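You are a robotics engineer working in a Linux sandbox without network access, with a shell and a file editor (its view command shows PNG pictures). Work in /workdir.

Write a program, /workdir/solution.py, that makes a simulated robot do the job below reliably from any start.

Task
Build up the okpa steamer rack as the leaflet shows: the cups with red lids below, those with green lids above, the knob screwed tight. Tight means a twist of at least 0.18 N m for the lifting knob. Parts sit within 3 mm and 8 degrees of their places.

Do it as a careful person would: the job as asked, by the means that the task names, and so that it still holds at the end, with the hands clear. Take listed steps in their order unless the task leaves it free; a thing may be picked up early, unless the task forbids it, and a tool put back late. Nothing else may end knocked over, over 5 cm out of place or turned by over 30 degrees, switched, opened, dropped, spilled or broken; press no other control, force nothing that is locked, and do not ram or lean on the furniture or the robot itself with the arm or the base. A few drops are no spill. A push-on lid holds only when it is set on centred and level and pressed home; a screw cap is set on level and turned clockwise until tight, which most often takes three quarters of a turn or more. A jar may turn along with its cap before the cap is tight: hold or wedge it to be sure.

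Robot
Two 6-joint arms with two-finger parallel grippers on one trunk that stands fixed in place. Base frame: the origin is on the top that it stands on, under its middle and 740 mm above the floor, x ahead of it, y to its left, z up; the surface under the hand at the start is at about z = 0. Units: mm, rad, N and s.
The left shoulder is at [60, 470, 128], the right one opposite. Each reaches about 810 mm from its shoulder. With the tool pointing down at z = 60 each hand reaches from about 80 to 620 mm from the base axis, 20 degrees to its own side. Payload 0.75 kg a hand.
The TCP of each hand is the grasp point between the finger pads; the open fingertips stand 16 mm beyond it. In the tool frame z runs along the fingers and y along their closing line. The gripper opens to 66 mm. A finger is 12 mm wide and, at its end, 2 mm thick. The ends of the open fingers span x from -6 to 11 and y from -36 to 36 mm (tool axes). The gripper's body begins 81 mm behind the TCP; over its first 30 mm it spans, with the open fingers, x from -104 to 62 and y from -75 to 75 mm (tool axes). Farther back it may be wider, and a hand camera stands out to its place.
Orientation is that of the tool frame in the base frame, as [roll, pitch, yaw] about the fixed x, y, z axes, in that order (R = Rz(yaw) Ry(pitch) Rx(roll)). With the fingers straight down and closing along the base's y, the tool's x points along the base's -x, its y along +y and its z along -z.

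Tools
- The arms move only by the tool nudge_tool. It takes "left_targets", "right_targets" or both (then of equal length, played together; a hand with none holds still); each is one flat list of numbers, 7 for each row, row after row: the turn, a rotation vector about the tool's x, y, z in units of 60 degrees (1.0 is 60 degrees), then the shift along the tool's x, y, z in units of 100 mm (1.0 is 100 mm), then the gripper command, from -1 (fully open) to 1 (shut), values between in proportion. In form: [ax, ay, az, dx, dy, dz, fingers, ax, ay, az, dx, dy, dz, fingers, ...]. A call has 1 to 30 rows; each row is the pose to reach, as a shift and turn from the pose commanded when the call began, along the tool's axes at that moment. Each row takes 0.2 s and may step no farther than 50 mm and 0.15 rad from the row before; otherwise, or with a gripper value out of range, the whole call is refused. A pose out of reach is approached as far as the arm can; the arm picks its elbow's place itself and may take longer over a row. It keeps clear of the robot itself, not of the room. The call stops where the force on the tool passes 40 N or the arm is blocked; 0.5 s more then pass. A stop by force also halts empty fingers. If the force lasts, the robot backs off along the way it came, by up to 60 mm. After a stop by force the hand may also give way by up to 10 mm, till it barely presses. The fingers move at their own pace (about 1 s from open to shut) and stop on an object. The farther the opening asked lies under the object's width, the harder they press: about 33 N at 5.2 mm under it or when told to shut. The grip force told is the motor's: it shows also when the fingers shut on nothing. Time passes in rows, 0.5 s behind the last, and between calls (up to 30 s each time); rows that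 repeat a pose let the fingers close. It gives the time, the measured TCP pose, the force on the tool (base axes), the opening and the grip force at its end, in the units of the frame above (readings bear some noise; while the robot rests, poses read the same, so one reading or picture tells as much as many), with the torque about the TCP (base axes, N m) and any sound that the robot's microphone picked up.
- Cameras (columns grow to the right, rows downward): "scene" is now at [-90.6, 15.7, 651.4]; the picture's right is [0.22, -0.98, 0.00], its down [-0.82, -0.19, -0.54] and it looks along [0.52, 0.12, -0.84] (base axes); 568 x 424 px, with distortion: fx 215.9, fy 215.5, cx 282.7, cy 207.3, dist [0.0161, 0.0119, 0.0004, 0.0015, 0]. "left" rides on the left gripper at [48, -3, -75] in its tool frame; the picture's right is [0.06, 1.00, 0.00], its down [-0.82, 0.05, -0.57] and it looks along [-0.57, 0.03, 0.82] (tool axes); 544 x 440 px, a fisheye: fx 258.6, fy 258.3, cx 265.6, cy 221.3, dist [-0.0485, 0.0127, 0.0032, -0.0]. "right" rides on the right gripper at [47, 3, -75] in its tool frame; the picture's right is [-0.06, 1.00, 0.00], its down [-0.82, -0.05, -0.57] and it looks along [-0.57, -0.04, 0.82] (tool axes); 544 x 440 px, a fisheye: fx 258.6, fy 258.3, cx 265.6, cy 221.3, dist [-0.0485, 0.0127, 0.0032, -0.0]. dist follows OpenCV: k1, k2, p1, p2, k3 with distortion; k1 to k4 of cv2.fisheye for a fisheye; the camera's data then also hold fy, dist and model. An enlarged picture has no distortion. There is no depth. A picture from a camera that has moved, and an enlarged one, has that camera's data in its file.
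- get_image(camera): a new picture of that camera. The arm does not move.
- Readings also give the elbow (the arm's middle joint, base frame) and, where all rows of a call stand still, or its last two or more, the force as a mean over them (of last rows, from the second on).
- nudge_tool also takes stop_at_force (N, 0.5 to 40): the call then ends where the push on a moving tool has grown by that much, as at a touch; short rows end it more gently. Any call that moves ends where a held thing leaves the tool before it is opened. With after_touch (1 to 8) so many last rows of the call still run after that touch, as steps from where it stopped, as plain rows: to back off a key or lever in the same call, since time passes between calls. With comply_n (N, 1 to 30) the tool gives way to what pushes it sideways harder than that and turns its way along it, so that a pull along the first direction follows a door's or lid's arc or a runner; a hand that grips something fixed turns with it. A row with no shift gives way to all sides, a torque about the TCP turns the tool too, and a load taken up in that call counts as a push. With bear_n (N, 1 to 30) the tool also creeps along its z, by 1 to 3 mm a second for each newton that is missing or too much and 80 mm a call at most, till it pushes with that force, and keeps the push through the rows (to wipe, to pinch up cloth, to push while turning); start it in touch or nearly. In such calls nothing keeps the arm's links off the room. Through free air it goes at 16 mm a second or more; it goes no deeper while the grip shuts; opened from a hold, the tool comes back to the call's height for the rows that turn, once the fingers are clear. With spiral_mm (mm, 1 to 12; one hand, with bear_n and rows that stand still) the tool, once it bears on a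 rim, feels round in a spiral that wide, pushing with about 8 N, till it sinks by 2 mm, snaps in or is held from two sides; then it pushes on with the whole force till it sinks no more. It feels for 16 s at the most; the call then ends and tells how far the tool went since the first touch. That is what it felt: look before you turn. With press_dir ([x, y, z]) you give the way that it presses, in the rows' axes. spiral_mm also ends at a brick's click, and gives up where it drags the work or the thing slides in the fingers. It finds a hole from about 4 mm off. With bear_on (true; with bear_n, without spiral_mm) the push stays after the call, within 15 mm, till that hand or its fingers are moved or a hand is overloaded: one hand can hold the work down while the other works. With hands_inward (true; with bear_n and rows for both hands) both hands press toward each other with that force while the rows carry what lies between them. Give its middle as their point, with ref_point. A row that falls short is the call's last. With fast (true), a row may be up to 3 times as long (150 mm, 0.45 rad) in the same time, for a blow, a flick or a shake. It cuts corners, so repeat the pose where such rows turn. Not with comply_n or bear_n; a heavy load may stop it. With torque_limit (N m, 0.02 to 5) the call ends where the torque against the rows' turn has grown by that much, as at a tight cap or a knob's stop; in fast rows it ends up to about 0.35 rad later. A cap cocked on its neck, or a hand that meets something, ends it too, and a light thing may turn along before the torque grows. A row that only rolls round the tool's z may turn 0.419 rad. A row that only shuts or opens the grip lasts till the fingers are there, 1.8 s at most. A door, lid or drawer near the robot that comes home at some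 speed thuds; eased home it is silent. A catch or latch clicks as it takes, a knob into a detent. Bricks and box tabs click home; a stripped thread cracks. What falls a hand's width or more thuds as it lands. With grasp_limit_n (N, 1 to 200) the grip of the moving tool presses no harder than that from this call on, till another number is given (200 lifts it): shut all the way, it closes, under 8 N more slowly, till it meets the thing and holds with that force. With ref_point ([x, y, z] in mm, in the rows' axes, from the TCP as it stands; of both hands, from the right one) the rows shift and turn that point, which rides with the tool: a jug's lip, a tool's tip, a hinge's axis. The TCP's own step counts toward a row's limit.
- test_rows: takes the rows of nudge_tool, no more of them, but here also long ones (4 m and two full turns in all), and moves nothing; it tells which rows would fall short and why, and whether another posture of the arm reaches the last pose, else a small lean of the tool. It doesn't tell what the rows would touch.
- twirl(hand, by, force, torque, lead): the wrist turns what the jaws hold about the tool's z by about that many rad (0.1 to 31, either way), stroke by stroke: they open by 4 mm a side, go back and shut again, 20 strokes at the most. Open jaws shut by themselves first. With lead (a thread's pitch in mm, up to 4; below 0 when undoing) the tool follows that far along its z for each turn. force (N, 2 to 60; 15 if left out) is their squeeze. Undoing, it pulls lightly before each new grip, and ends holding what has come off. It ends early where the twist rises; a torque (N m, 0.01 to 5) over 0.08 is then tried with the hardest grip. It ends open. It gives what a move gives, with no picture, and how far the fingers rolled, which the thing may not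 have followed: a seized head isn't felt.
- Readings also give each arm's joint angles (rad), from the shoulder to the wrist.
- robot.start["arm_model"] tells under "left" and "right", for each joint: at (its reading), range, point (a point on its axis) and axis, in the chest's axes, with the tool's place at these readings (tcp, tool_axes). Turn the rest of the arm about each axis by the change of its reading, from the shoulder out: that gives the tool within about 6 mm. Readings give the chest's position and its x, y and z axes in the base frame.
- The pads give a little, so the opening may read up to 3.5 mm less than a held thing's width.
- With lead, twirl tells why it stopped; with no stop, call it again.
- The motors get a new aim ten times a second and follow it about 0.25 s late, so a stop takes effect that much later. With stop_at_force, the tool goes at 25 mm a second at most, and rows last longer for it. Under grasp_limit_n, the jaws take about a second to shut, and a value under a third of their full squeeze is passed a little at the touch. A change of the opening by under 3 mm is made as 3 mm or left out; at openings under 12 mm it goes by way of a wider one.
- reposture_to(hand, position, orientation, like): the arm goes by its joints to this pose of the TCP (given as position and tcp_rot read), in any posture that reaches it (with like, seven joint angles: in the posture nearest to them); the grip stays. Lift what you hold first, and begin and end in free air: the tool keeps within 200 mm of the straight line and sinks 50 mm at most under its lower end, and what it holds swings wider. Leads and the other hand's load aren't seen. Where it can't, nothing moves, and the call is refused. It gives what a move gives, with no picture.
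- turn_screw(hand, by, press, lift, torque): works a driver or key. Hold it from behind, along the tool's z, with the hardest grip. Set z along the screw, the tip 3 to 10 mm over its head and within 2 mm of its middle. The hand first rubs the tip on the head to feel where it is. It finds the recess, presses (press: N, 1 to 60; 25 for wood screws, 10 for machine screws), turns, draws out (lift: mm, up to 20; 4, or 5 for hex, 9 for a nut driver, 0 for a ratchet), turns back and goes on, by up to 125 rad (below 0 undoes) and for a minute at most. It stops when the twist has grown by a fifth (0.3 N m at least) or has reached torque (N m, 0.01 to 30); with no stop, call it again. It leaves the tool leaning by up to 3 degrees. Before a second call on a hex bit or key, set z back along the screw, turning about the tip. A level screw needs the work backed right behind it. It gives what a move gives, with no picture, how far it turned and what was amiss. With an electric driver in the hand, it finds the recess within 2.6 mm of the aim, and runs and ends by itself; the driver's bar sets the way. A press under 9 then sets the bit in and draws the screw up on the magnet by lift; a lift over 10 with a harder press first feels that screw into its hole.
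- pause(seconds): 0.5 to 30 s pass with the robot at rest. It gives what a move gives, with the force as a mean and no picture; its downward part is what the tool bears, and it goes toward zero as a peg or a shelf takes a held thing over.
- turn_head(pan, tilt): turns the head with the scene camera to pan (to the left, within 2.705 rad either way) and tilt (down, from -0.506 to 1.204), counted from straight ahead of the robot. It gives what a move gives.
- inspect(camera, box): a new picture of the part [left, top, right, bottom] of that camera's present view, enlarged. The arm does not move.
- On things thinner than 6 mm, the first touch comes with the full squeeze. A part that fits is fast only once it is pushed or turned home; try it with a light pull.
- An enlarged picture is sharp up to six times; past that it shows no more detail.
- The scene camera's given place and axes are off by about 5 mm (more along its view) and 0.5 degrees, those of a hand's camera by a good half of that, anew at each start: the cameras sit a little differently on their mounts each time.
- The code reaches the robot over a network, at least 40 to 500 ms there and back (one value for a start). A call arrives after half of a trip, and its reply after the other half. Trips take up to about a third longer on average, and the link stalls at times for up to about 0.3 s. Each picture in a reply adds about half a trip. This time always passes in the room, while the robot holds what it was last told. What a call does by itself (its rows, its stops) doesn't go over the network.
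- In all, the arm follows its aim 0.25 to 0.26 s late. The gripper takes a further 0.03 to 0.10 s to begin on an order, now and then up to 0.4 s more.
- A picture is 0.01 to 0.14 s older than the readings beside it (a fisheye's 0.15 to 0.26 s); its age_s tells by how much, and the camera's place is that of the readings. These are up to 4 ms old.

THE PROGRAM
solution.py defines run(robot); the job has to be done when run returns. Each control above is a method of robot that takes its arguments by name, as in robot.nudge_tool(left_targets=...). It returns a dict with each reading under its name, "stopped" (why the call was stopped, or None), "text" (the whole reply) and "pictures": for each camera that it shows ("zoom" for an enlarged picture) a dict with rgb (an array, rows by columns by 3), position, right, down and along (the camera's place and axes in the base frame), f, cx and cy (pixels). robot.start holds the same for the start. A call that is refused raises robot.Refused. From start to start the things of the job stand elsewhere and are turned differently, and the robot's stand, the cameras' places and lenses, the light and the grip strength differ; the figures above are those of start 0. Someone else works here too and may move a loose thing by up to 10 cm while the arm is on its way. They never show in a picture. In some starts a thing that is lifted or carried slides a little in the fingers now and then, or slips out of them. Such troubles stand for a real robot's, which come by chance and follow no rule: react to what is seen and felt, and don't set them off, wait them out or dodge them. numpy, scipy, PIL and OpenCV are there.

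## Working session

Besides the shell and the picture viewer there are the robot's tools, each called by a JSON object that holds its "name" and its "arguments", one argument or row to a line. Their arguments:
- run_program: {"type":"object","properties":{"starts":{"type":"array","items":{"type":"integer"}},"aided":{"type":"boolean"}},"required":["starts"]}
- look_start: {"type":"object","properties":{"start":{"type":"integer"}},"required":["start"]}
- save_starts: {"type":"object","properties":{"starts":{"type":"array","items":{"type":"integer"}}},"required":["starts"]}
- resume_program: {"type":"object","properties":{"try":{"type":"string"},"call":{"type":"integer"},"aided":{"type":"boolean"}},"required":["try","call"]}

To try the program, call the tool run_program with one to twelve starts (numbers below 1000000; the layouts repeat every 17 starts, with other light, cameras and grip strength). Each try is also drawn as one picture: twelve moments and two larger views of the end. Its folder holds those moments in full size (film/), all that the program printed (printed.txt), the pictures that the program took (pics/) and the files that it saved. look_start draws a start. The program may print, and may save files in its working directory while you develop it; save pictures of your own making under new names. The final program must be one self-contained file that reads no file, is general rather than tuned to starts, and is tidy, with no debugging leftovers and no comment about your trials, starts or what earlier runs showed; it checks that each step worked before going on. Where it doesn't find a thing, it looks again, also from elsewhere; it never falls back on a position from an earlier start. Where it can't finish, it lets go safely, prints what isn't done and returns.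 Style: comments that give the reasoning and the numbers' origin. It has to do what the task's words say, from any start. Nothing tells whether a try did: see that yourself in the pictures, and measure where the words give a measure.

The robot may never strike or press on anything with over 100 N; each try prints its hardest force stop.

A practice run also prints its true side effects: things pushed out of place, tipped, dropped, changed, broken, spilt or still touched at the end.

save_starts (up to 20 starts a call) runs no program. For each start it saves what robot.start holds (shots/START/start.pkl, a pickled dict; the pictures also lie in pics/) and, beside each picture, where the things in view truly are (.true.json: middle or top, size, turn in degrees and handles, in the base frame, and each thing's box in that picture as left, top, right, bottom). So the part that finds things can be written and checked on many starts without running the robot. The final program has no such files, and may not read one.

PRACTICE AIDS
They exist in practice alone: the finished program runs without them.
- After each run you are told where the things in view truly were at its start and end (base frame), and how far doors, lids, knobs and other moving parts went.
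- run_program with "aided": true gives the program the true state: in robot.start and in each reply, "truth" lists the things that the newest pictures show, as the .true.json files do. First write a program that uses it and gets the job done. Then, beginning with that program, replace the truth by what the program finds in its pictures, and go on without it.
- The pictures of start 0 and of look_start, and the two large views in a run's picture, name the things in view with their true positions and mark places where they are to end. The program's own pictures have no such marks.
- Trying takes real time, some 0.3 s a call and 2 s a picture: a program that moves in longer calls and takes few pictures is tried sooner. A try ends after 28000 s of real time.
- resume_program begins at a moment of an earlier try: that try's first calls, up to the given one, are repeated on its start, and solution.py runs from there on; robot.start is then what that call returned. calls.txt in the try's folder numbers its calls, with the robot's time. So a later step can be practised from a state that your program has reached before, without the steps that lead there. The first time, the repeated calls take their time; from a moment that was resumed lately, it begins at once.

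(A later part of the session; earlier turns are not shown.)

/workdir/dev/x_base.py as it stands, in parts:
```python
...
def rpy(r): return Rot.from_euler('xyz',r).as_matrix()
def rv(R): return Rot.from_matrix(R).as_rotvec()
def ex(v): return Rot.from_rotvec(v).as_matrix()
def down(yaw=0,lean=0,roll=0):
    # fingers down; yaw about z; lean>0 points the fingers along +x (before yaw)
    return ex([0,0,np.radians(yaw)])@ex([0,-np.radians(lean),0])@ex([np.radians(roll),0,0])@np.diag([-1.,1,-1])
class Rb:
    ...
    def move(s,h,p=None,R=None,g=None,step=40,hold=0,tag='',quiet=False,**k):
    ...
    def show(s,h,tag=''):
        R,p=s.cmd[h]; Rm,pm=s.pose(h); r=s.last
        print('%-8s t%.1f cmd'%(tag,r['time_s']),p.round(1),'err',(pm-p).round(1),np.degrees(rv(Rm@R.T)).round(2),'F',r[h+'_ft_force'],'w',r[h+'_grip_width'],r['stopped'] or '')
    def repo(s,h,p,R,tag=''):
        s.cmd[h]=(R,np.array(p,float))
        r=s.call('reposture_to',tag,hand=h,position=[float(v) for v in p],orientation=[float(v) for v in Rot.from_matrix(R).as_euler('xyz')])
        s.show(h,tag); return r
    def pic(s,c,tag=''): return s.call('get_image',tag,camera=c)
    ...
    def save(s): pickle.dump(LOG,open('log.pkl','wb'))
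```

View /tmp/a.png

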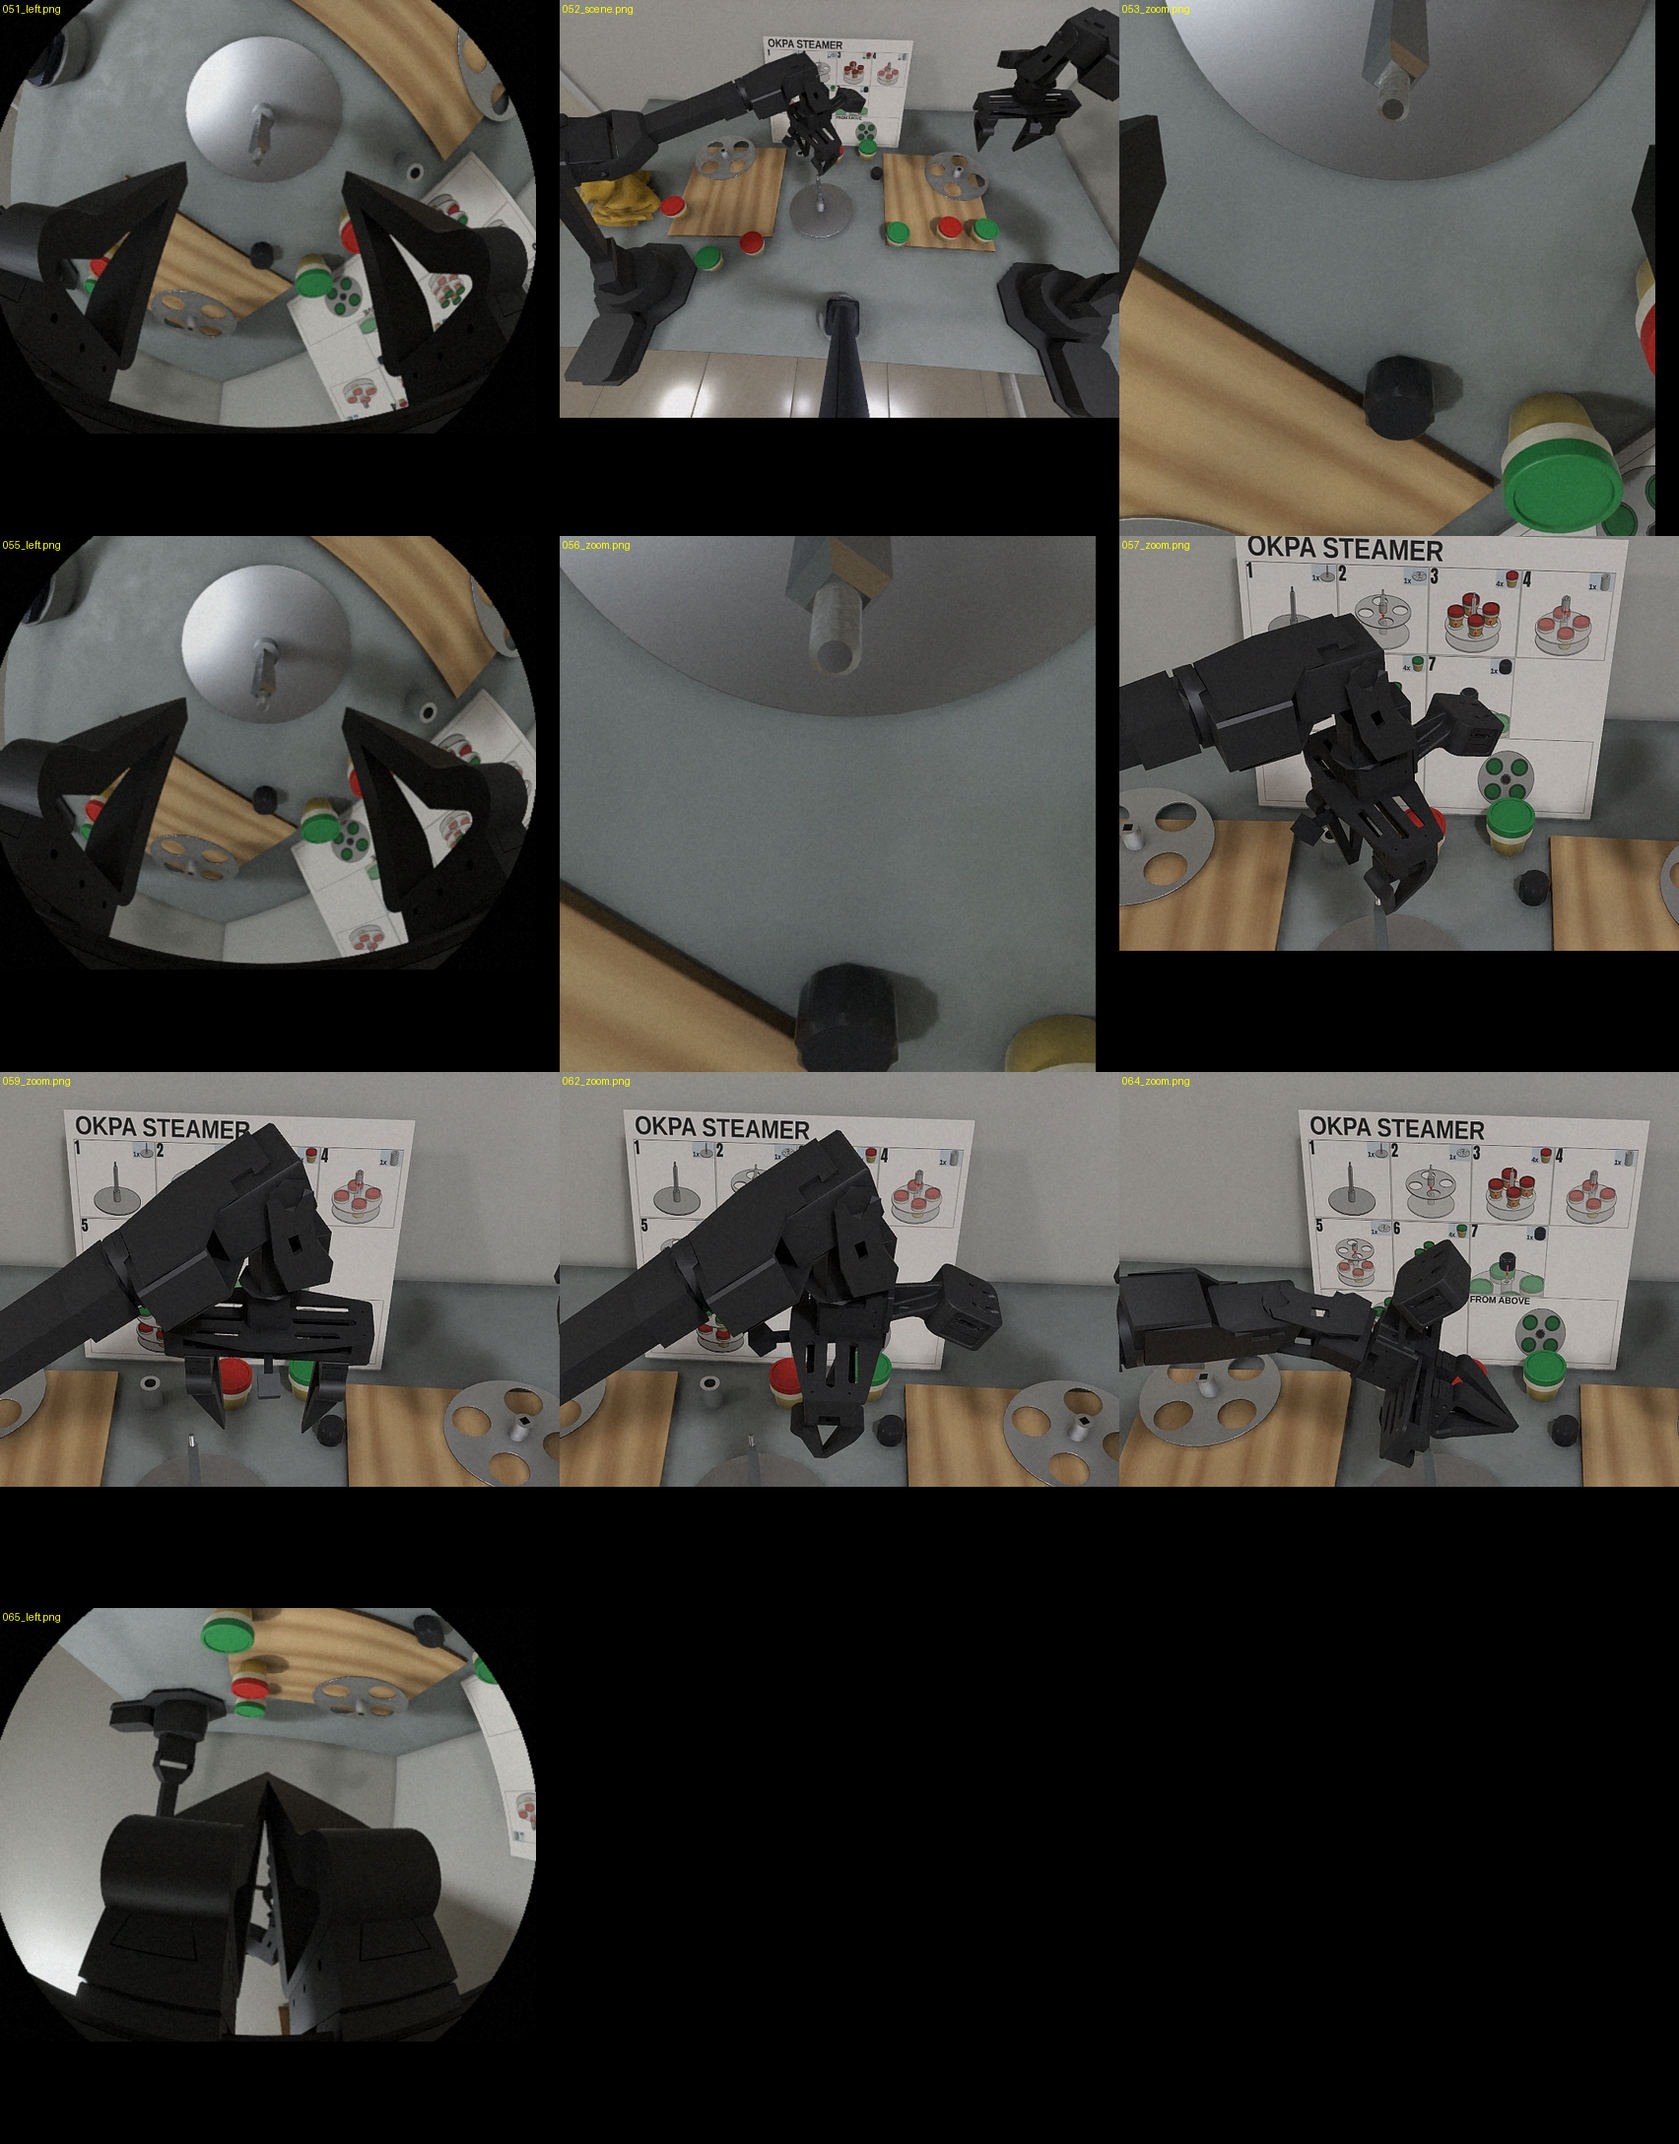

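```bash
cd /workdir; cat > dev/x2.py <<'E'
def run(robot):
    b=Rb(robot)
    rng=np.random.default_rng(1)
    try:
        b.pic('scene')
        for h,sg in (('left',1),('right',-1)):
            o='right' if h=='left' else 'left'
            b.repo(o,[330,-sg*480,260],down(0))
            b.repo(h,[330,sg*300,260],down(-sg*30))
            for i in range(26):
                az=-sg*rng.uniform(0,75); r=rng.uniform(230,500)
                p=np.array([60+r*np.cos(np.radians(az)),sg*470+r*np.sin(np.radians(az)),rng.uniform(110,240)])
                p[0]=min(p[0],430)
                if abs(p[1]-70)<230: p[2]=max(p[2],215)
                R=down(az+rng.uniform(-70,70),rng.uniform(-15,35),rng.uniform(-8,8))
                R0,p0=b.cmd[h]
                if p0[2]<215: b.move(h,[p0[0],p0[1],230],quiet=True)
                b.move(h,[p[0],p[1],max(230,p[2])],R,quiet=True)
                if p[2]<230: b.move(h,p,quiet=True)
                b.show(h,str(i))
                b.pic(h,'view')
            R0,p0=b.cmd[h]
            b.move(h,[p0[0],p0[1],250],quiet=True)
    finally:
        b.save()
E
cat dev/x_base.py dev/x2.py > solution.py
```

```text
(no output)
```

{"name": "run_program", "arguments": {
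  "starts": [6,11],
  "aided": true
}}

```text
start 6: the program ran to its end; ended at 230 s after 190 calls; force stops 0; side effects: none; picture: runs/004_start6/film.png
truly, at the start (base frame, mm): steamer stand middle [268.0, 22.0, 80.0], turned 4.0 degrees; steamer tier middle [461.0, 390.0, 24.0], turned 92.0 degrees; red okpa cup middle [249.0, 438.0, 35.0], turned -176.0 degrees; red okpa cup middle [238.0, -265.0, 35.0], turned 130.0 degrees; red okpa cup middle [205.0, 220.0, 35.0], turned -25.0 degrees; red okpa cup middle [352.0, -146.0, 35.0], turned 21.0 degrees; steamer tier middle [469.0, -350.0, 24.0], turned 126.0 degrees; green okpa cup middle [238.0, -353.0, 35.0], turned 90.0 degrees; green okpa cup middle [85.0, 284.0, 26.0], turned 80.0 degrees; green okpa cup middle [92.0, -111.0, 26.0], turned -44.0 degrees; green okpa cup middle [322.0, 240.0, 35.0], turned -146.0 degrees; spacer sleeve middle [469.0, 148.0, 20.0], turned -48.0 degrees; lifting knob middle [481.0, -13.0, 14.0], turned 110.0 degrees; right cup board middle [360.0, -250.0, 5.0], turned -90.0 degrees; steamer leaflet middle [643.0, 51.0, 133.0], turned -89.0 degrees; left cup board middle [350.0, 346.0, 5.0], turned -86.0 degrees
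truly, at the end (base frame, mm): steamer stand middle [268.0, 22.0, 80.0], turned 4.0 degrees; steamer tier middle [461.0, 390.0, 24.0], turned 92.0 degrees; red okpa cup middle [249.0, 438.0, 35.0], turned -176.0 degrees; red okpa cup middle [238.0, -265.0, 35.0], turned 130.0 degrees; red okpa cup middle [205.0, 220.0, 35.0], turned -25.0 degrees; red okpa cup middle [352.0, -146.0, 35.0], turned 21.0 degrees; steamer tier middle [469.0, -350.0, 24.0], turned 126.0 degrees; green okpa cup middle [238.0, -353.0, 35.0], turned 90.0 degrees; green okpa cup middle [85.0, 284.0, 26.0], turned 80.0 degrees; green okpa cup middle [92.0, -111.0, 26.0], turned -44.0 degrees; green okpa cup middle [322.0, 240.0, 35.0], turned -146.0 degrees; spacer sleeve middle [469.0, 148.0, 20.0], turned -48.0 degrees; lifting knob middle [481.0, -13.0, 14.0], turned 110.0 degrees; yellow t-shirt middle [300.0, 644.0, 35.0], its own corners (two of the hem, then the upper outer ends) [[295.0, 563.0, 2.0], [277.0, 639.0, 1.0], [398.0, 661.0, 1.0], [227.0, 583.0, 3.0]], the middle of its top edge [352.0, 736.0, 2.0], 17% lying open; left cup board middle [350.0, 346.0, 5.0], turned -86.0 degrees; right cup board middle [360.0, -250.0, 5.0], turned -90.0 degrees
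 t122.1 cmd [ 381.3 -294.7  112.2] err [0.3 0.1 0.6] [-0.04  0.31 -0.22] F [1.5, 0.2, 2.9] w 66.0 
4        t128.4 cmd [ 254.9 -179.8  137.2] err [0.2 0.  0.8] [-0.14  0.2  -0.14] F [0.9, 1.4, 2.4] w 66.0 
5        t133.2 cmd [ 138.2 -179.6  220.4] err [ 1.1  0.8 -4.4] [-1.12  0.49  0.09] F [2.6, 3.9, 4.0] w 66.0 
6        t137.6 cmd [ 430.  -271.   113.4] err [-0.7 -0.1 -1.6] [-0.19  0.16  0.27] F [1.5, 1.6, 3.4] w 66.0 
7        t142.1 cmd [ 346.  -421.8  183.1] err [-1.4  0.2 -0.5] [-0.07  0.7   0.2 ] F [3.3, 1.0, 3.9] w 66.0 
8        t146.9 cmd [243.5 -83.6 215. ] err [-2.4  0.3  0.9] [-0.4   0.37 -0.1 ] F [0.4, 1.0, 3.1] w 66.0 
9        t151.0 cmd [ 430.  -421.8  180.2] err [-2.  -1.4 -0.3] [-0.14  0.34 -0.15] F [1.0, -0.4, 4.3] w 66.0 
10       t155.2 cmd [ 340.2 -457.6  197.7] err [ 0.5  0.1 -5.1] [-0.13  1.47 -0.04] F [6.6, -0.7, 2.1] w 66.0 
11       t159.5 cmd [ 420.3 -396.2  128.7] err [ 0.9 -0.1  1.4] [0.19 0.35 0.07] F [1.3, 0.1, 3.0] w 66.0 
12       t164.1 cmd [ 336.7 -453.3  134.9] err [ 0.3 -0.5  4.6] [-0.03  0.16  0.06] F [1.0, 0.0, 3.6] w 66.0 
13       t170.4 cmd [200.8 -47.8 215. ] err [ 0.3 -0.6  0.3] [-0.31 -0.08 -0.32] F [1.7, -0.3, 3.3] w 66.0 
14       t175.6 cmd [ 383.4 -419.6  122.2] err [0.2 0.5 1.4] [-0.01  0.21  0.5 ] F [0.8, 0.8, 2.9] w 66.0 
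15       t179.6 cmd [ 298.3 -375.5  206.3] err [ 0.1 -0.4 -1.7] [-0.29  1.09 -0.09] F [4.8, 1.9, 3.4] w 66.0 
16       t184.1 cmd [ 411.1 -248.8  130.3] err [-0.4  1.   0.2] [-0.28  0.19  0.21] F [2.2, 1.4, 4.0] w 66.0 
17       t189.1 cmd [ 388.3 -374.4  170.2] err [0.2 2.4 0.6] [-0.24  0.27  0.16] F [2.5, 1.3, 3.2] w 66.0 
18       t194.3 cmd [ 175.9 -252.2  122.1] err [ 0.6 -1.4  2.5] [-0.2  -0.17  0.18] F [-0.3, 0.9, 4.2] w 66.0 
19       t199.8 cmd [ 389.4 -412.4  154.1] err [0.2 0.3 2.6] [-0.1   0.25 -0.12] F [1.4, 0.6, 3.9] w 66.0 
20       t204.8 cmd [199.3 -97.2 215. ] err [ 0.8  1.  -0.2] [-0.13  0.13  0.02] F [1.4, 2.7, 4.8] w 66.0 
21       t209.3 cmd [ 328.4 -178.3  114.2] err [-0.4 -2.3  1.7] [-0.22  0.03  0.1 ] F [1.7, 0.0, 3.7] w 66.0 
22       t215.5 cmd [ 326.6 -149.2  215. ] err [ 0.6 -1.4 -1.6] [-0.43  0.33 -0.1 ] F [1.5, 1.5, 4.3] w 66.0 
23       t220.3 cmd [ 382.3 -106.7  215. ] err [  1.9   2.1 -14.7] [-1.68  1.21 -0.02] F [8.7, 10.2, 5.3] w 66.0 
24       t224.2 cmd [ 413.9 -335.7  182.5] err [-0.2  0.4 -5.2] [-0.67  1.38 -0.05] F [5.1, 2.3, 3.0] w 66.0 
25       t229.1 cmd [ 166.4 -132.7  218.9] err [0.8 0.1 2.4] [-0.26  0.05  0.18] F [1.2, 1.6, 5.0] w 66.0

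start 11: the program ran to its end; ended at 222 s after 190 calls; force stops 0; side effects: none; picture: runs/004_start11/film.png
truly, at the start (base frame, mm): steamer stand middle [290.0, 144.0, 80.0], turned -64.0 degrees; steamer tier middle [418.0, 490.0, 24.0], turned -90.0 degrees; red okpa cup middle [260.0, 553.0, 35.0], turned -15.0 degrees; red okpa cup middle [238.0, -165.0, 35.0], turned 130.0 degrees; red okpa cup middle [207.0, 445.0, 35.0], turned 96.0 degrees; red okpa cup middle [336.0, -55.0, 35.0], turned -119.0 degrees; steamer tier middle [425.0, -267.0, 24.0], turned 103.0 degrees; green okpa cup middle [107.0, -245.0, 26.0], turned 24.0 degrees; green okpa cup middle [135.0, 338.0, 26.0], turned 176.0 degrees; green okpa cup middle [112.0, -34.0, 26.0], turned -1.0 degrees; green okpa cup middle [412.0, 333.0, 35.0], turned 83.0 degrees; spacer sleeve middle [484.0, 73.0, 20.0], turned 156.0 degrees; lifting knob middle [506.0, -28.0, 23.0], turned -68.0 degrees; right cup board middle [360.0, -150.0, 5.0], turned -90.0 degrees; steamer leaflet middle [649.0, 124.0, 133.0], turned -90.0 degrees; left cup board middle [360.0, 450.0, 5.0], turned -90.0 degrees
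truly, at the end (base frame, mm): steamer stand middle [290.0, 144.0, 80.0], turned -64.0 degrees; steamer tier middle [418.0, 490.0, 24.0], turned -90.0 degrees; red okpa cup middle [260.0, 553.0, 35.0], turned -15.0 degrees; red okpa cup middle [238.0, -165.0, 35.0], turned 130.0 degrees; red okpa cup middle [207.0, 445.0, 35.0], turned 96.0 degrees; red okpa cup middle [336.0, -55.0, 35.0], turned -119.0 degrees; steamer tier middle [425.0, -267.0, 24.0], turned 103.0 degrees; green okpa cup middle [107.0, -245.0, 26.0], turned 24.0 degrees; green okpa cup middle [135.0, 338.0, 26.0], turned 176.0 degrees; green okpa cup middle [112.0, -34.0, 26.0], turned -1.0 degrees; green okpa cup middle [342.0, 319.0, 35.0], turned 87.0 degrees; spacer sleeve middle [484.0, 73.0, 20.0], turned 156.0 degrees; lifting knob middle [506.0, -28.0, 23.0], turned -68.0 degrees; left cup board middle [360.0, 450.0, 5.0], turned -90.0 degrees; right cup board middle [360.0, -150.0, 5.0], turned -90.0 degrees; yellow t-shirt middle [300.0, 744.0, 35.0], its own corners (two of the hem, then the upper outer ends) [[295.0, 663.0, 2.0], [277.0, 739.0, 1.0], [398.0, 761.0, 1.0], [227.0, 683.0, 3.0]], the middle of its top edge [352.0, 836.0, 2.0], 17% lying open
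t117.5 cmd [ 381.3 -294.7  112.2] err [ 0.1 -1.6  1. ] [-0.04  0.31 -0.16] F [0.3, 0.1, 3.1] w 65.9 
4        t123.5 cmd [ 254.9 -179.8  137.2] err [-0.5 -0.3  1.1] [ 0.01  0.14 -0.06] F [0.4, -0.3, 2.8] w 65.9 
5        t128.4 cmd [ 138.2 -179.6  220.4] err [ 7.7  0.3 -5.2] [-2.21 -0.08 -0.06] F [2.9, 2.8, 3.1] w 65.9 
6        t132.7 cmd [ 430.  -271.   113.4] err [ 4.6  3.7 -1.3] [-1.63  0.6   0.78] F [1.5, 0.4, 3.0] w 65.9 
7        t136.9 cmd [ 346.  -421.8  183.1] err [5.3 3.1 2.2] [-1.57  0.55  0.73] F [2.4, 1.7, 3.5] w 65.9 
8        t141.7 cmd [243.5 -83.6 215. ] err [ 4.2  0.8 -5.6] [-1.66  0.25  0.34] F [1.4, 0.1, 3.4] w 65.9 
9        t145.7 cmd [ 430.  -421.8  180.2] err [5.8 3.  3.1] [-1.51  0.45  0.48] F [0.7, 0.9, 4.0] w 65.9 
10       t149.6 cmd [ 340.2 -457.6  197.7] err [ 7.5  3.8 -0.2] [-1.66  1.31  0.35] F [4.9, 0.3, 2.3] w 65.9 
11       t153.7 cmd [ 420.3 -396.2  128.7] err [5.5 1.9 3.2] [-1.43  0.35  0.56] F [0.5, 1.3, 3.6] w 65.9 
12       t158.2 cmd [ 336.7 -453.3  134.9] err [6.5 0.8 4.5] [-1.98  0.14  0.44] F [0.2, 1.3, 3.4] w 65.9 
13       t164.2 cmd [200.8 -47.8 215. ] err [ 6.2  0.7 -6.9] [-2.02 -0.21  0.24] F [0.8, 0.9, 3.8] w 65.9 
14       t169.3 cmd [ 383.4 -419.6  122.2] err [6.5 1.8 4.8] [-1.31  0.34  0.66] F [0.0, 1.2, 3.4] w 65.9 
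15       t173.2 cmd [ 298.3 -375.5  206.3] err [ 7.5  2.1 -1.2] [-2.09  1.07  0.2 ] F [4.3, 1.2, 2.8] w 65.9 
16       t177.4 cmd [ 411.1 -248.8  130.3] err [ 6.2  0.5 -3.8] [-1.76  0.53  0.5 ] F [1.9, 1.1, 2.7] w 65.9 
17       t182.3 cmd [ 388.3 -374.4  170.2] err [ 5.9  2.9 -1.2] [-1.79  0.7   0.61] F [3.2, 1.6, 2.2] w 65.9 
18       t187.4 cmd [ 175.9 -252.2  122.1] err [ 5.9 -1.9  0.7] [-1.7  -0.37  0.37] F [-0.4, 0.5, 3.4] w 65.9 
19       t192.7 cmd [ 389.4 -412.4  154.1] err [6.  3.3 4.2] [-1.36  0.45  0.76] F [0.9, 0.5, 3.2] w 65.9 
20       t197.6 cmd [199.3 -97.2 215. ] err [ 5.6  0.6 -6.7] [-1.66  0.12  0.33] F [0.6, 1.2, 3.3] w 65.9 
21       t202.0 cmd [ 328.4 -178.3  114.2] err [ 4.2 -0.4 -3.5] [-2.05  0.22  0.7 ] F [0.4, 0.6, 2.0] w 65.9 
22       t208.0 cmd [ 326.6 -149.2  215. ] err [ 6.3  1.3 -6.4] [-1.98  0.25  0.19] F [1.7, 0.4, 2.9] w 65.9 
23       t212.7 cmd [ 382.3 -106.7  215. ] err [  7.2   3.8 -22.6] [-3.5   1.5   0.17] F [7.7, 10.8, 4.7] w 65.9 
24       t216.5 cmd [ 413.9 -335.7  182.5] err [ 6.2  2.4 -8.1] [-2.05  1.4   0.46] F [4.9, 2.4, 1.4] w 65.9 
25       t221.2 cmd [ 166.4 -132.7  218.9] err [ 4.7  0.9 -4.8] [-1.8   0.17  0.48] F [0.2, 0.9, 3.1] w 65.9
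```

```bash
cd /workdir; ls runs
```

```text
002_start2
003_start2
004_start11
004_start6
```

```bash
cd /workdir; cat > dev/an1.py <<'E'
import pickle,sys,numpy as np
from scipy.spatial.transform import Rotation as Rot
np.set_printoptions(precision=3,suppress=True,linewidth=200)
sys.path.insert(0,'dev')
from x_base import *
def fk(m,q,chest):
    R=np.eye(3);t=np.zeros(3)
    for a,p,q0,qq in zip(m['axis'],m['point'],m['at'],q):
        a=np.array(a);p=np.array(p)
        if not a.any(): continue
        Rj=ex(a/np.linalg.norm(a)*(qq-q0))
        t=t+R@(p-Rj@p); R=R@Rj
    A=np.array(m['tool_axes']).T; U,_,V=np.linalg.svd(A); A=U@V
    return R@A,R@np.array(m['tcp'])+t+chest
if __name__=='__main__':
  for run in ['004_start6','004_start11']:
    L=pickle.load(open(f'runs/{run}/log.pkl','rb'))
    M=L[0][2]['arm_model']
    for h in('left','right'):
        m=M[h]
        R,p=fk(m,[0]*7,np.array([0,0,128.])); print(h,'zero',p,R.round(3).tolist())
        P=np.array(m['point']); print(np.linalg.norm(np.diff(np.vstack([P,m['tcp']]),axis=0),axis=1))
        E=[]
        for n,k,r,cmd,tag in L:
            if h+'_position' in r:
                R,p=fk(m,r[h+'_joint angles'],np.array([0,0,128.]))
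                E.append(np.r_[p-r[h+'_position'],np.degrees(rv(R@rpy(r[h+'_tcp_rot']).T))])
        E=np.array(E); print(E.mean(0),E.std(0),abs(E).max(0))
    for n,k,r,cmd,tag in L:
        if r.get('stopped'): print(r['text'])
    seen=set()
    for n,k,r,cmd,tag in L:
        for l in r['text'].split('\n'):
            if l.split(':')[0] not in seen: seen.add(l.split(':')[0]); print(n,l)
E
python3 dev/an1.py | grep -v -E "^start "
```

```text
left zero [119.441 469.98  927.744] [[1.0, 0.001, -0.001], [-0.001, 1.0, -0.0], [0.001, 0.0, 1.0]]
[ 48.      0.    305.826 200.065  99.978 104.716  95.012]
[-0.019  0.004 -0.075  0.002 -0.004  0.   ] [0.169 0.228 0.255 0.049 0.065 0.054] [0.491 0.672 0.787 0.157 0.141 0.157]
right zero [ 119.434 -470.072  927.777] [[1.0, -0.001, -0.001], [0.001, 1.0, -0.0], [0.001, 0.0, 1.0]]
[ 48.      0.    305.891 200.025  99.995 104.707  95.006]
[-0.022  0.031 -0.046  0.024  0.008 -0.008] [0.214 0.182 0.251 0.049 0.058 0.05 ] [0.617 0.541 0.664 0.121 0.2   0.162]
get_image taken
nudge_tool left joints allow a turn about the tool's z of: [4.014, -1.92]
nudge_tool left hand out of reach, approached as far as the arm can: row 13 (row 13: joint 6 at its end (1 is at the shoulder); short by 4.0 mm and 0.035 rad)
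nudge_tool right joints allow a turn about the tool's z of: [3.84, -2.094]
left zero [119.509 470.026 927.783] [[1.0, 0.001, -0.001], [-0.001, 1.0, 0.0], [0.001, -0.0, 1.0]]
[ 48.      0.    305.902 200.024  99.987 104.711  95.009]
[-0.095  0.012 -0.071  0.002  0.02  -0.013] [0.2   0.303 0.286 0.05  0.062 0.062] [0.537 0.674 1.263 0.125 0.204 0.184]
right zero [ 119.458 -470.011  927.925] [[1.0, -0.001, -0.001], [0.001, 1.0, 0.0], [0.001, -0.0, 1.0]]
[ 48.      0.    305.899 200.014 100.046 104.806  95.005]
[-0.016 -0.003 -0.004  0.006 -0.018  0.018] [0.227 0.216 0.287 0.045 0.065 0.051] [0.767 0.513 0.821 0.115 0.195 0.143]
time_s: 127.6
left_position: [331.1, 479.8, 253.8]
left_tcp_rot: [3.142, -0.023, -3.138]
left_ft_force: [1.0, 0.2, 1.2]
left_ft_torque: [-0.06, 0.17, -0.02]
left_grip_width: 65.9
left_grip_force: 0.1
left_joint angles: [-0.035, -0.272, 0.0, 1.775, 0.0, 1.662, -0.033]
left_elbow: [37.0, 469.0, 432.8]
right_position: [144.9, -180.5, 220.5]
right_tcp_rot: [3.1, 0.396, -1.579]
right_ft_force: [3.0, -1.8, -0.4]
right_ft_torque: [-0.14, 0.15, 0.05]
right_grip_width: 65.9
right_grip_force: 0.1
right_joint angles: [1.159, -0.417, 0.0, 2.061, 0.209, 1.157, -0.464]
right_elbow: [33.2, -531.8, 426.0]
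right joints allow a turn about the tool's z of: [3.491, -2.443]
the right upper arm leant on something, up to 32 N
chest position: [0.1, -0.1, 128.0]
chest axes: [[1.0, -0.0001, 0.0001], [0.0001, 1.0, -0.0001], [-0.0001, 0.0001, 1.0]]
head pan, tilt: [0.19, 0.977]
stops so far: 1
stopped in row 7 (right hand): the arm was blocked (upper arm on something outside); the commanded pose is now the measured one
get_image taken
nudge_tool left joints allow a turn about the tool's z of: [4.014, -1.92]
nudge_tool left hand out of reach, approached as far as the arm can: row 13 (row 13: joint 6 at its end (1 is at the shoulder); short by 4.0 mm and 0.035 rad)
nudge_tool right joints allow a turn about the tool's z of: [3.84, -2.094]
nudge_tool the right upper arm leant on something, up to 32 N
nudge_tool stops so far: 1
nudge_tool stopped in row 7 (right hand): the arm was blocked (upper arm on something outside); the commanded pose is now the measured one
nudge_tool the right upper arm leant on something, up to 13 N
nudge_tool the right upper arm leant on something, up to 5 N
```

View /workdir/runs/004_start11/film.png

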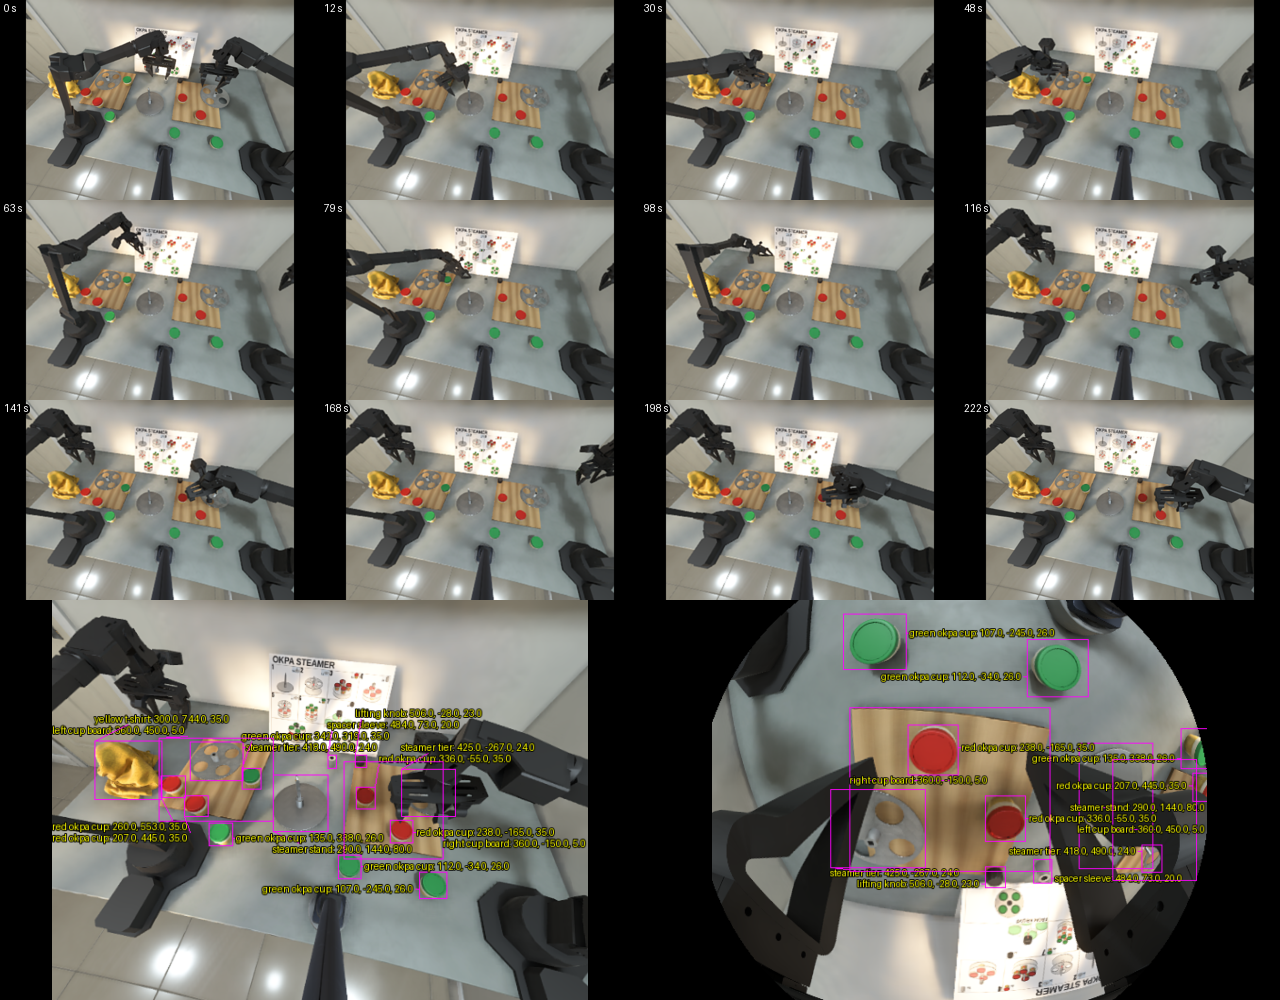

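```bash
cd /workdir; python3 -c "
import pickle
L=pickle.load(open('runs/004_start11/log.pkl','rb'))
for n,k,r,cmd,tag in L:
    if 'leant' in r['text']:
        print(r['time_s'],r['right_position'],r['right_joint angles'],r['right_elbow'],[l for l in r['text'].split('\n') if 'leant' in l])
"
```

```text
127.6 [144.9, -180.5, 220.5] [1.159, -0.417, 0.0, 2.061, 0.209, 1.157, -0.464] [33.2, -531.8, 426.0] ['the right upper arm leant on something, up to 32 N']
128.4 [145.9, -179.3, 215.2] [1.161, -0.417, 0.0, 2.08, 0.208, 1.127, -0.469] [33.2, -531.8, 426.0] ['the right upper arm leant on something, up to 13 N']
131.4 [432.8, -266.2, 223.3] [0.517, 0.201, 0.0, 1.328, -0.035, 1.58, 0.154] [163.0, -412.0, 410.1] ['the right upper arm leant on something, up to 5 N']
```

```bash
cd /workdir; cat > dev/vis0.py <<'E'
import numpy as np, cv2, json, pickle
from scipy.spatial.transform import Rotation as Rot
from scipy.optimize import least_squares
from PIL import Image
np.set_printoptions(precision=2,suppress=True,linewidth=200)
def ex(v): return cv2.Rodrigues(np.asarray(v,float))[0]
def rv(R): return Rot.from_matrix(R).as_rotvec()
def T(R=None,p=(0,0,0)):
    M=np.eye(4); M[:3,3]=p
    if R is not None: M[:3,:3]=R
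    return M
def ap(M,X): return X@M[:3,:3].T+M[:3,3]
inv=np.linalg.inv
class View:
    def __init__(s,p):
        s.rgb=p['rgb']; A=np.array([p['right'],p['down'],p['along']],float).T
        U,_,V=np.linalg.svd(A); s.T=T(U@V,p['position'])
        s.f=np.array([p['f'],p.get('fy',p['f'])]); s.c=np.array([p['cx'],p['cy']]); s.model=p.get('model'); s.dist=p.get('dist')
        s.img=cv2.GaussianBlur(np.sqrt(s.rgb.astype(np.float32)+10)*20,(0,0),0.7)
    def proj(s,X):
        if s.model=='fisheye':
            r=np.hypot(X[...,0],X[...,1])+1e-9; t=np.arctan2(r,X[...,2]); k=s.dist
            u=X[...,:2]*(t*(1+k[0]*t**2+k[1]*t**4+k[2]*t**6+k[3]*t**8)/r)[...,None]
        else:
            u=X[...,:2]/np.maximum(X[...,2:],1)
            if s.model:
                k1,k2,p1,p2,k3=s.dist; x,y=u[...,0],u[...,1]; r2=x*x+y*y; g=1+k1*r2+k2*r2**2+k3*r2**3
                u=np.stack([x*g+2*p1*x*y+p2*(r2+2*x*x),y*g+p1*(r2+2*y*y)+2*p2*x*y],-1)
        return u*s.f+s.c
def load(f):
    p=json.load(open(f.replace('.png','.json'))); p['rgb']=np.array(Image.open(f).convert('RGB')); return p
def ring(r,z,c=(0,0),n=72):
    a=np.arange(n)*2*np.pi/n
    return np.c_[c[0]+r*np.cos(a),c[1]+r*np.sin(a),np.full(n,z)],np.c_[-np.sin(a),np.cos(a),0*a]
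def line(a,b,n=8):
    a=np.array(a,float);b=np.array(b,float);t=(np.arange(n)+.5)/n
    return a+t[:,None]*(b-a),np.tile((b-a)/np.linalg.norm(b-a),(n,1))
def flank(z0,r0,z1,r1,e,n=8):
    k=(r1-r0)/(z1-z0); d=np.hypot(*e[:2]); c=(r0+k*(e[2]-z0))/d
    c=np.clip(c,-1,1); out=[]
    for sg in(1,-1):
        a=np.arctan2(e[1],e[0])+sg*np.arccos(c); u=np.array([np.cos(a),np.sin(a)])
        out.append(line([*(u*r0),z0],[*(u*r1),z1],n))
    return out
def hidden(X,e,solids):
    D=e-X; L=np.linalg.norm(D,axis=1); D=D/L[:,None]; H=np.zeros(len(X),bool)
    for so in solids:
        z0,r0,z1,r1=so[:4]; holes=so[4] if len(so)>4 else []
        dz=np.where(abs(D[:,2])<1e-6,1e-6,D[:,2])
        ta,tb=(z0+.1-X[:,2])/dz,(z1-.1-X[:,2])/dz
        lo,hi=np.maximum(np.minimum(ta,tb),0.3),np.minimum(np.maximum(ta,tb),L)
        t=lo[:,None]+(hi-lo)[:,None]*np.linspace(0,1,2 if holes else 24)**2
        P=X[:,None]+t[...,None]*D[:,None]
        ins=np.hypot(P[...,0],P[...,1])<r0+(r1-r0)*(P[...,2]-z0)/(z1-z0)-.15
        for cx,cy,r in holes: ins&=np.hypot(P[...,0]-cx,P[...,1]-cy)>r+.15
        H|=ins.any(1)&(hi>lo)
    return H
def cup(d,e):
    so=[(0,d['rb'],d['z1'],d['r1']),(d['z1'],d['r2'],d['z2'],d['r3']),(d['z2'],28.5,52,28.5)]
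    E=[ring(d['rb'],0,n=48),ring(d['r2'],d['z1'],n=48),ring(28.5,d['z2'],n=48),ring(d['rt'],52,n=48)]
    for s in so: E+=flank(*s,e,5)
    return E,so
def tier(d,e):
    hs=[(d['R']*np.cos(a),d['R']*np.sin(a),d['rh']) for a in np.radians([45,135,225,315])]
    so=[(0,93,d['t'],93,hs),(0,d['rb'],30,d['rb'])]
    E=[ring(93,d['t'],n=120)]+[ring(r,d['t'],(x,y),40) for x,y,r in hs]+[ring(d['rb'],30,n=32)]+flank(d['t'],d['rb'],30,d['rb'],e)
    s=d['s']/2; C=[(s,s,30),(-s,s,30),(-s,-s,30),(s,-s,30)]
    E+=[line(C[i],C[i-1],5) for i in range(4)]
    return E,so
def stand(d,e):
    so=[(0,90,d['t'],90),(0,d['rc'],d['zc'],d['rc']),(0,d['s']/2,d['zs'],d['s']/2),(0,3,159,3)]
    E=[ring(90,d['t'],n=120),ring(d['rc'],d['zc'],n=32)]+flank(d['t'],d['rc'],d['zc'],d['rc'],e)+flank(d['zs']+4,d['rs'],158,d['rs'],e,5)+[ring(d['rt'],159,n=16)]
    s=d['s']/2
    E+=[line((a*s,b*s,d['zc']),(a*s,b*s,d['zs']),16) for a in(1,-1) for b in(1,-1)]
    return E,so
def pts(model,d,M):
    e=inv(M)[:3,3]; E,so=model(d,e)
    X=np.vstack([a for a,b in E]);D=np.vstack([b for a,b in E])
    return X,D,e,so
def search(v,u,n,rng,tl=2):
    k=np.arange(-rng-1,rng+1.01,0.5); t=np.c_[-n[:,1],n[:,0]]
    P=0
    for o in range(-tl,tl+1):
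        G=(u[:,None]+k[None,:,None]*n[:,None]+o*t[:,None]).astype(np.float32)
        P=P+cv2.remap(v.img,G[...,0],G[...,1],cv2.INTER_CUBIC,borderMode=cv2.BORDER_REPLICATE)/(2*tl+1)
    g=np.linalg.norm(P[:,2:]-P[:,:-2],axis=2); k=k[1:-1]
    pk=(g[:,1:-1]>=g[:,2:])&(g[:,1:-1]>g[:,:-2])
    sc=np.where(pk,np.minimum(g[:,1:-1],15)**.5*g[:,1:-1]**.25*np.exp(-.5*(k[1:-1]/(rng*.6))**2),0)
    i=sc.argmax(1)+1; j=np.arange(len(u)); a,b,c=g[j,i-1],g[j,i],g[j,i+1]
    return k[i]+.25*(a-c)/np.minimum(a-2*b+c,-1e-6)*(sc.max(1)>0),b*(sc.max(1)>0)
def fit(items,x0,sig,sched=(12,8,5,3,2,2)):
    """items(x)->[(view,model,dims,T_cam_obj)]"""
    x=np.array(x0,float); sig=np.array(sig,float)
    for rng in sched:
        obs=[]
        for v,m,d,M in items(x):
            X,D,e,so=pts(m,d,M); u=v.proj(ap(M,X)); t=v.proj(ap(M,X+D*.1))-u; t/=np.linalg.norm(t,axis=1)[:,None]+1e-9; n=np.c_[t[:,1],-t[:,0]]
            h,w=v.rgb.shape[:2]
            ok=~hidden(X,e,so)&(u[:,0]>3)&(u[:,0]<w-4)&(u[:,1]>3)&(u[:,1]<h-4)&(ap(M,X)[:,2]>10)
            if hasattr(v,'mask'): ok[ok]&=~v.mask[u[ok,1].astype(int),u[ok,0].astype(int)]
            if ok.sum()==0: obs.append((ok,u[ok],n[ok],np.zeros(0))); continue
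            o,g=search(v,u[ok],n[ok],rng)
            obs.append((ok,u[ok]+o[:,None]*n[ok],n[ok],np.clip((g-2)/5,0,1)))
        def res(y,raw=False):
            r=np.concatenate([((v.proj(ap(M,pts(m,d,M)[0][ok]))-q)*n).sum(1) for (v,m,d,M),(ok,q,n,w) in zip(items(y),obs)])
            return r
        W=np.concatenate([o[3] for o in obs])
        r=res(x); J=np.array([(res(x+np.eye(len(x))[i]*sig[i]*1e-4)-r)/1e-4 for i in range(len(x))]).T
        dx=np.zeros(len(x)); c=max(rng/5,.5)
        for it in range(8):
            w=W/(1+((r+J@dx)/c)**2)**2/c**2
            dx=-np.linalg.solve(J.T@(J*w[:,None])+np.eye(len(x)),J.T@(w*r)+(x-x0)/sig)
        x=x+dx*sig; r=r+J@dx
    cov=inv(J.T@(J*w[:,None])+np.eye(len(x)))
    return x,np.sqrt(np.diag(cov))*sig,((abs(r)<1)*(W>0)).mean() if len(r) else 0,len(r)
def draw(its,sc=2):
    out={}
    for v,m,d,M in its:
        im=out.setdefault(id(v),cv2.resize(v.rgb,None,fx=sc,fy=sc,interpolation=cv2.INTER_CUBIC))
        X,D,e,so=pts(m,d,M); ok=~hidden(X,e,so)&(ap(M,X)[:,2]>10)
        for u in v.proj(ap(M,X[ok])):
            if abs(u).max()<5000: cv2.circle(im,tuple(int(a) for a in ((u+.5)*sc-.5)*16),16,(255,0,255),-1,cv2.LINE_AA,4)
    return list(out.values())
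def pose(x,yaw0=0): return T(ex([x[3],x[4],0])@ex([0,0,x[5]+np.radians(yaw0)]),x[:3])
DC=dict(rb=19,z1=31,r1=24,r2=27,z2=41,r3=27.5,rt=28)
DT=dict(R=57,rh=25,t=1.5,rb=13,s=11)
DS=dict(t=2,rc=12,zc=40,s=10,zs=143,rs=3,rt=2.3)
E
cat > dev/an2.py <<'E'
from vis0 import *
P='runs/002_start2/pics/'
out=[]
for f,model,D,p,yaw in [('007',tier,DT,[466,395,9],-84),('008',tier,DT,[432,-328,9],26),('006',stand,DS,[293,74,0],3),('010',cup,DC,[227,-349,9],0),('009',cup,DC,[481,48,0],0)]:
    v=View(load(P+f+'_zoom.png')); ks=list(D)
    it=lambda x:[(v,model,dict(zip(ks,x[6:])),inv(v.T)@pose(x,yaw))]
    x0=p+[0,0,0]+[D[k] for k in ks]
    x,s,q,n=fit(it,x0,[8,8,8,.01,.01,.05]+[1e-3]*len(ks),(30,20,12,8))
    x,s,q,n=fit(it,x,[8,8,8,.01,.01,.05]+[2]*len(ks),(12,8,8,5,5,3,3,2,2))
    print(f,x[:3],np.degrees(x[3:6]),dict(zip(ks,x[6:].round(2).tolist())),s[6:],q,n)
    out+=draw(it(x),1.5)
out=[o[:630,:850] for o in out]+[out[0][:630,:850]*0]
Image.fromarray(np.vstack([np.hstack(out[i:i+2]) for i in(0,2,4)])).save('/tmp/a.png')
E
PYTHONPATH=dev python3 dev/an2.py
```

```text
Traceback (most recent call last):
  File "/workdir/dev/an2.py", line 1, in <module>
    from vis0 import *
  File "/workdir/dev/vis0.py", line 1, in <module>
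    import numpy as np, cv2, json, pickle
ModuleNotFoundError: No module named 'cv2'
```

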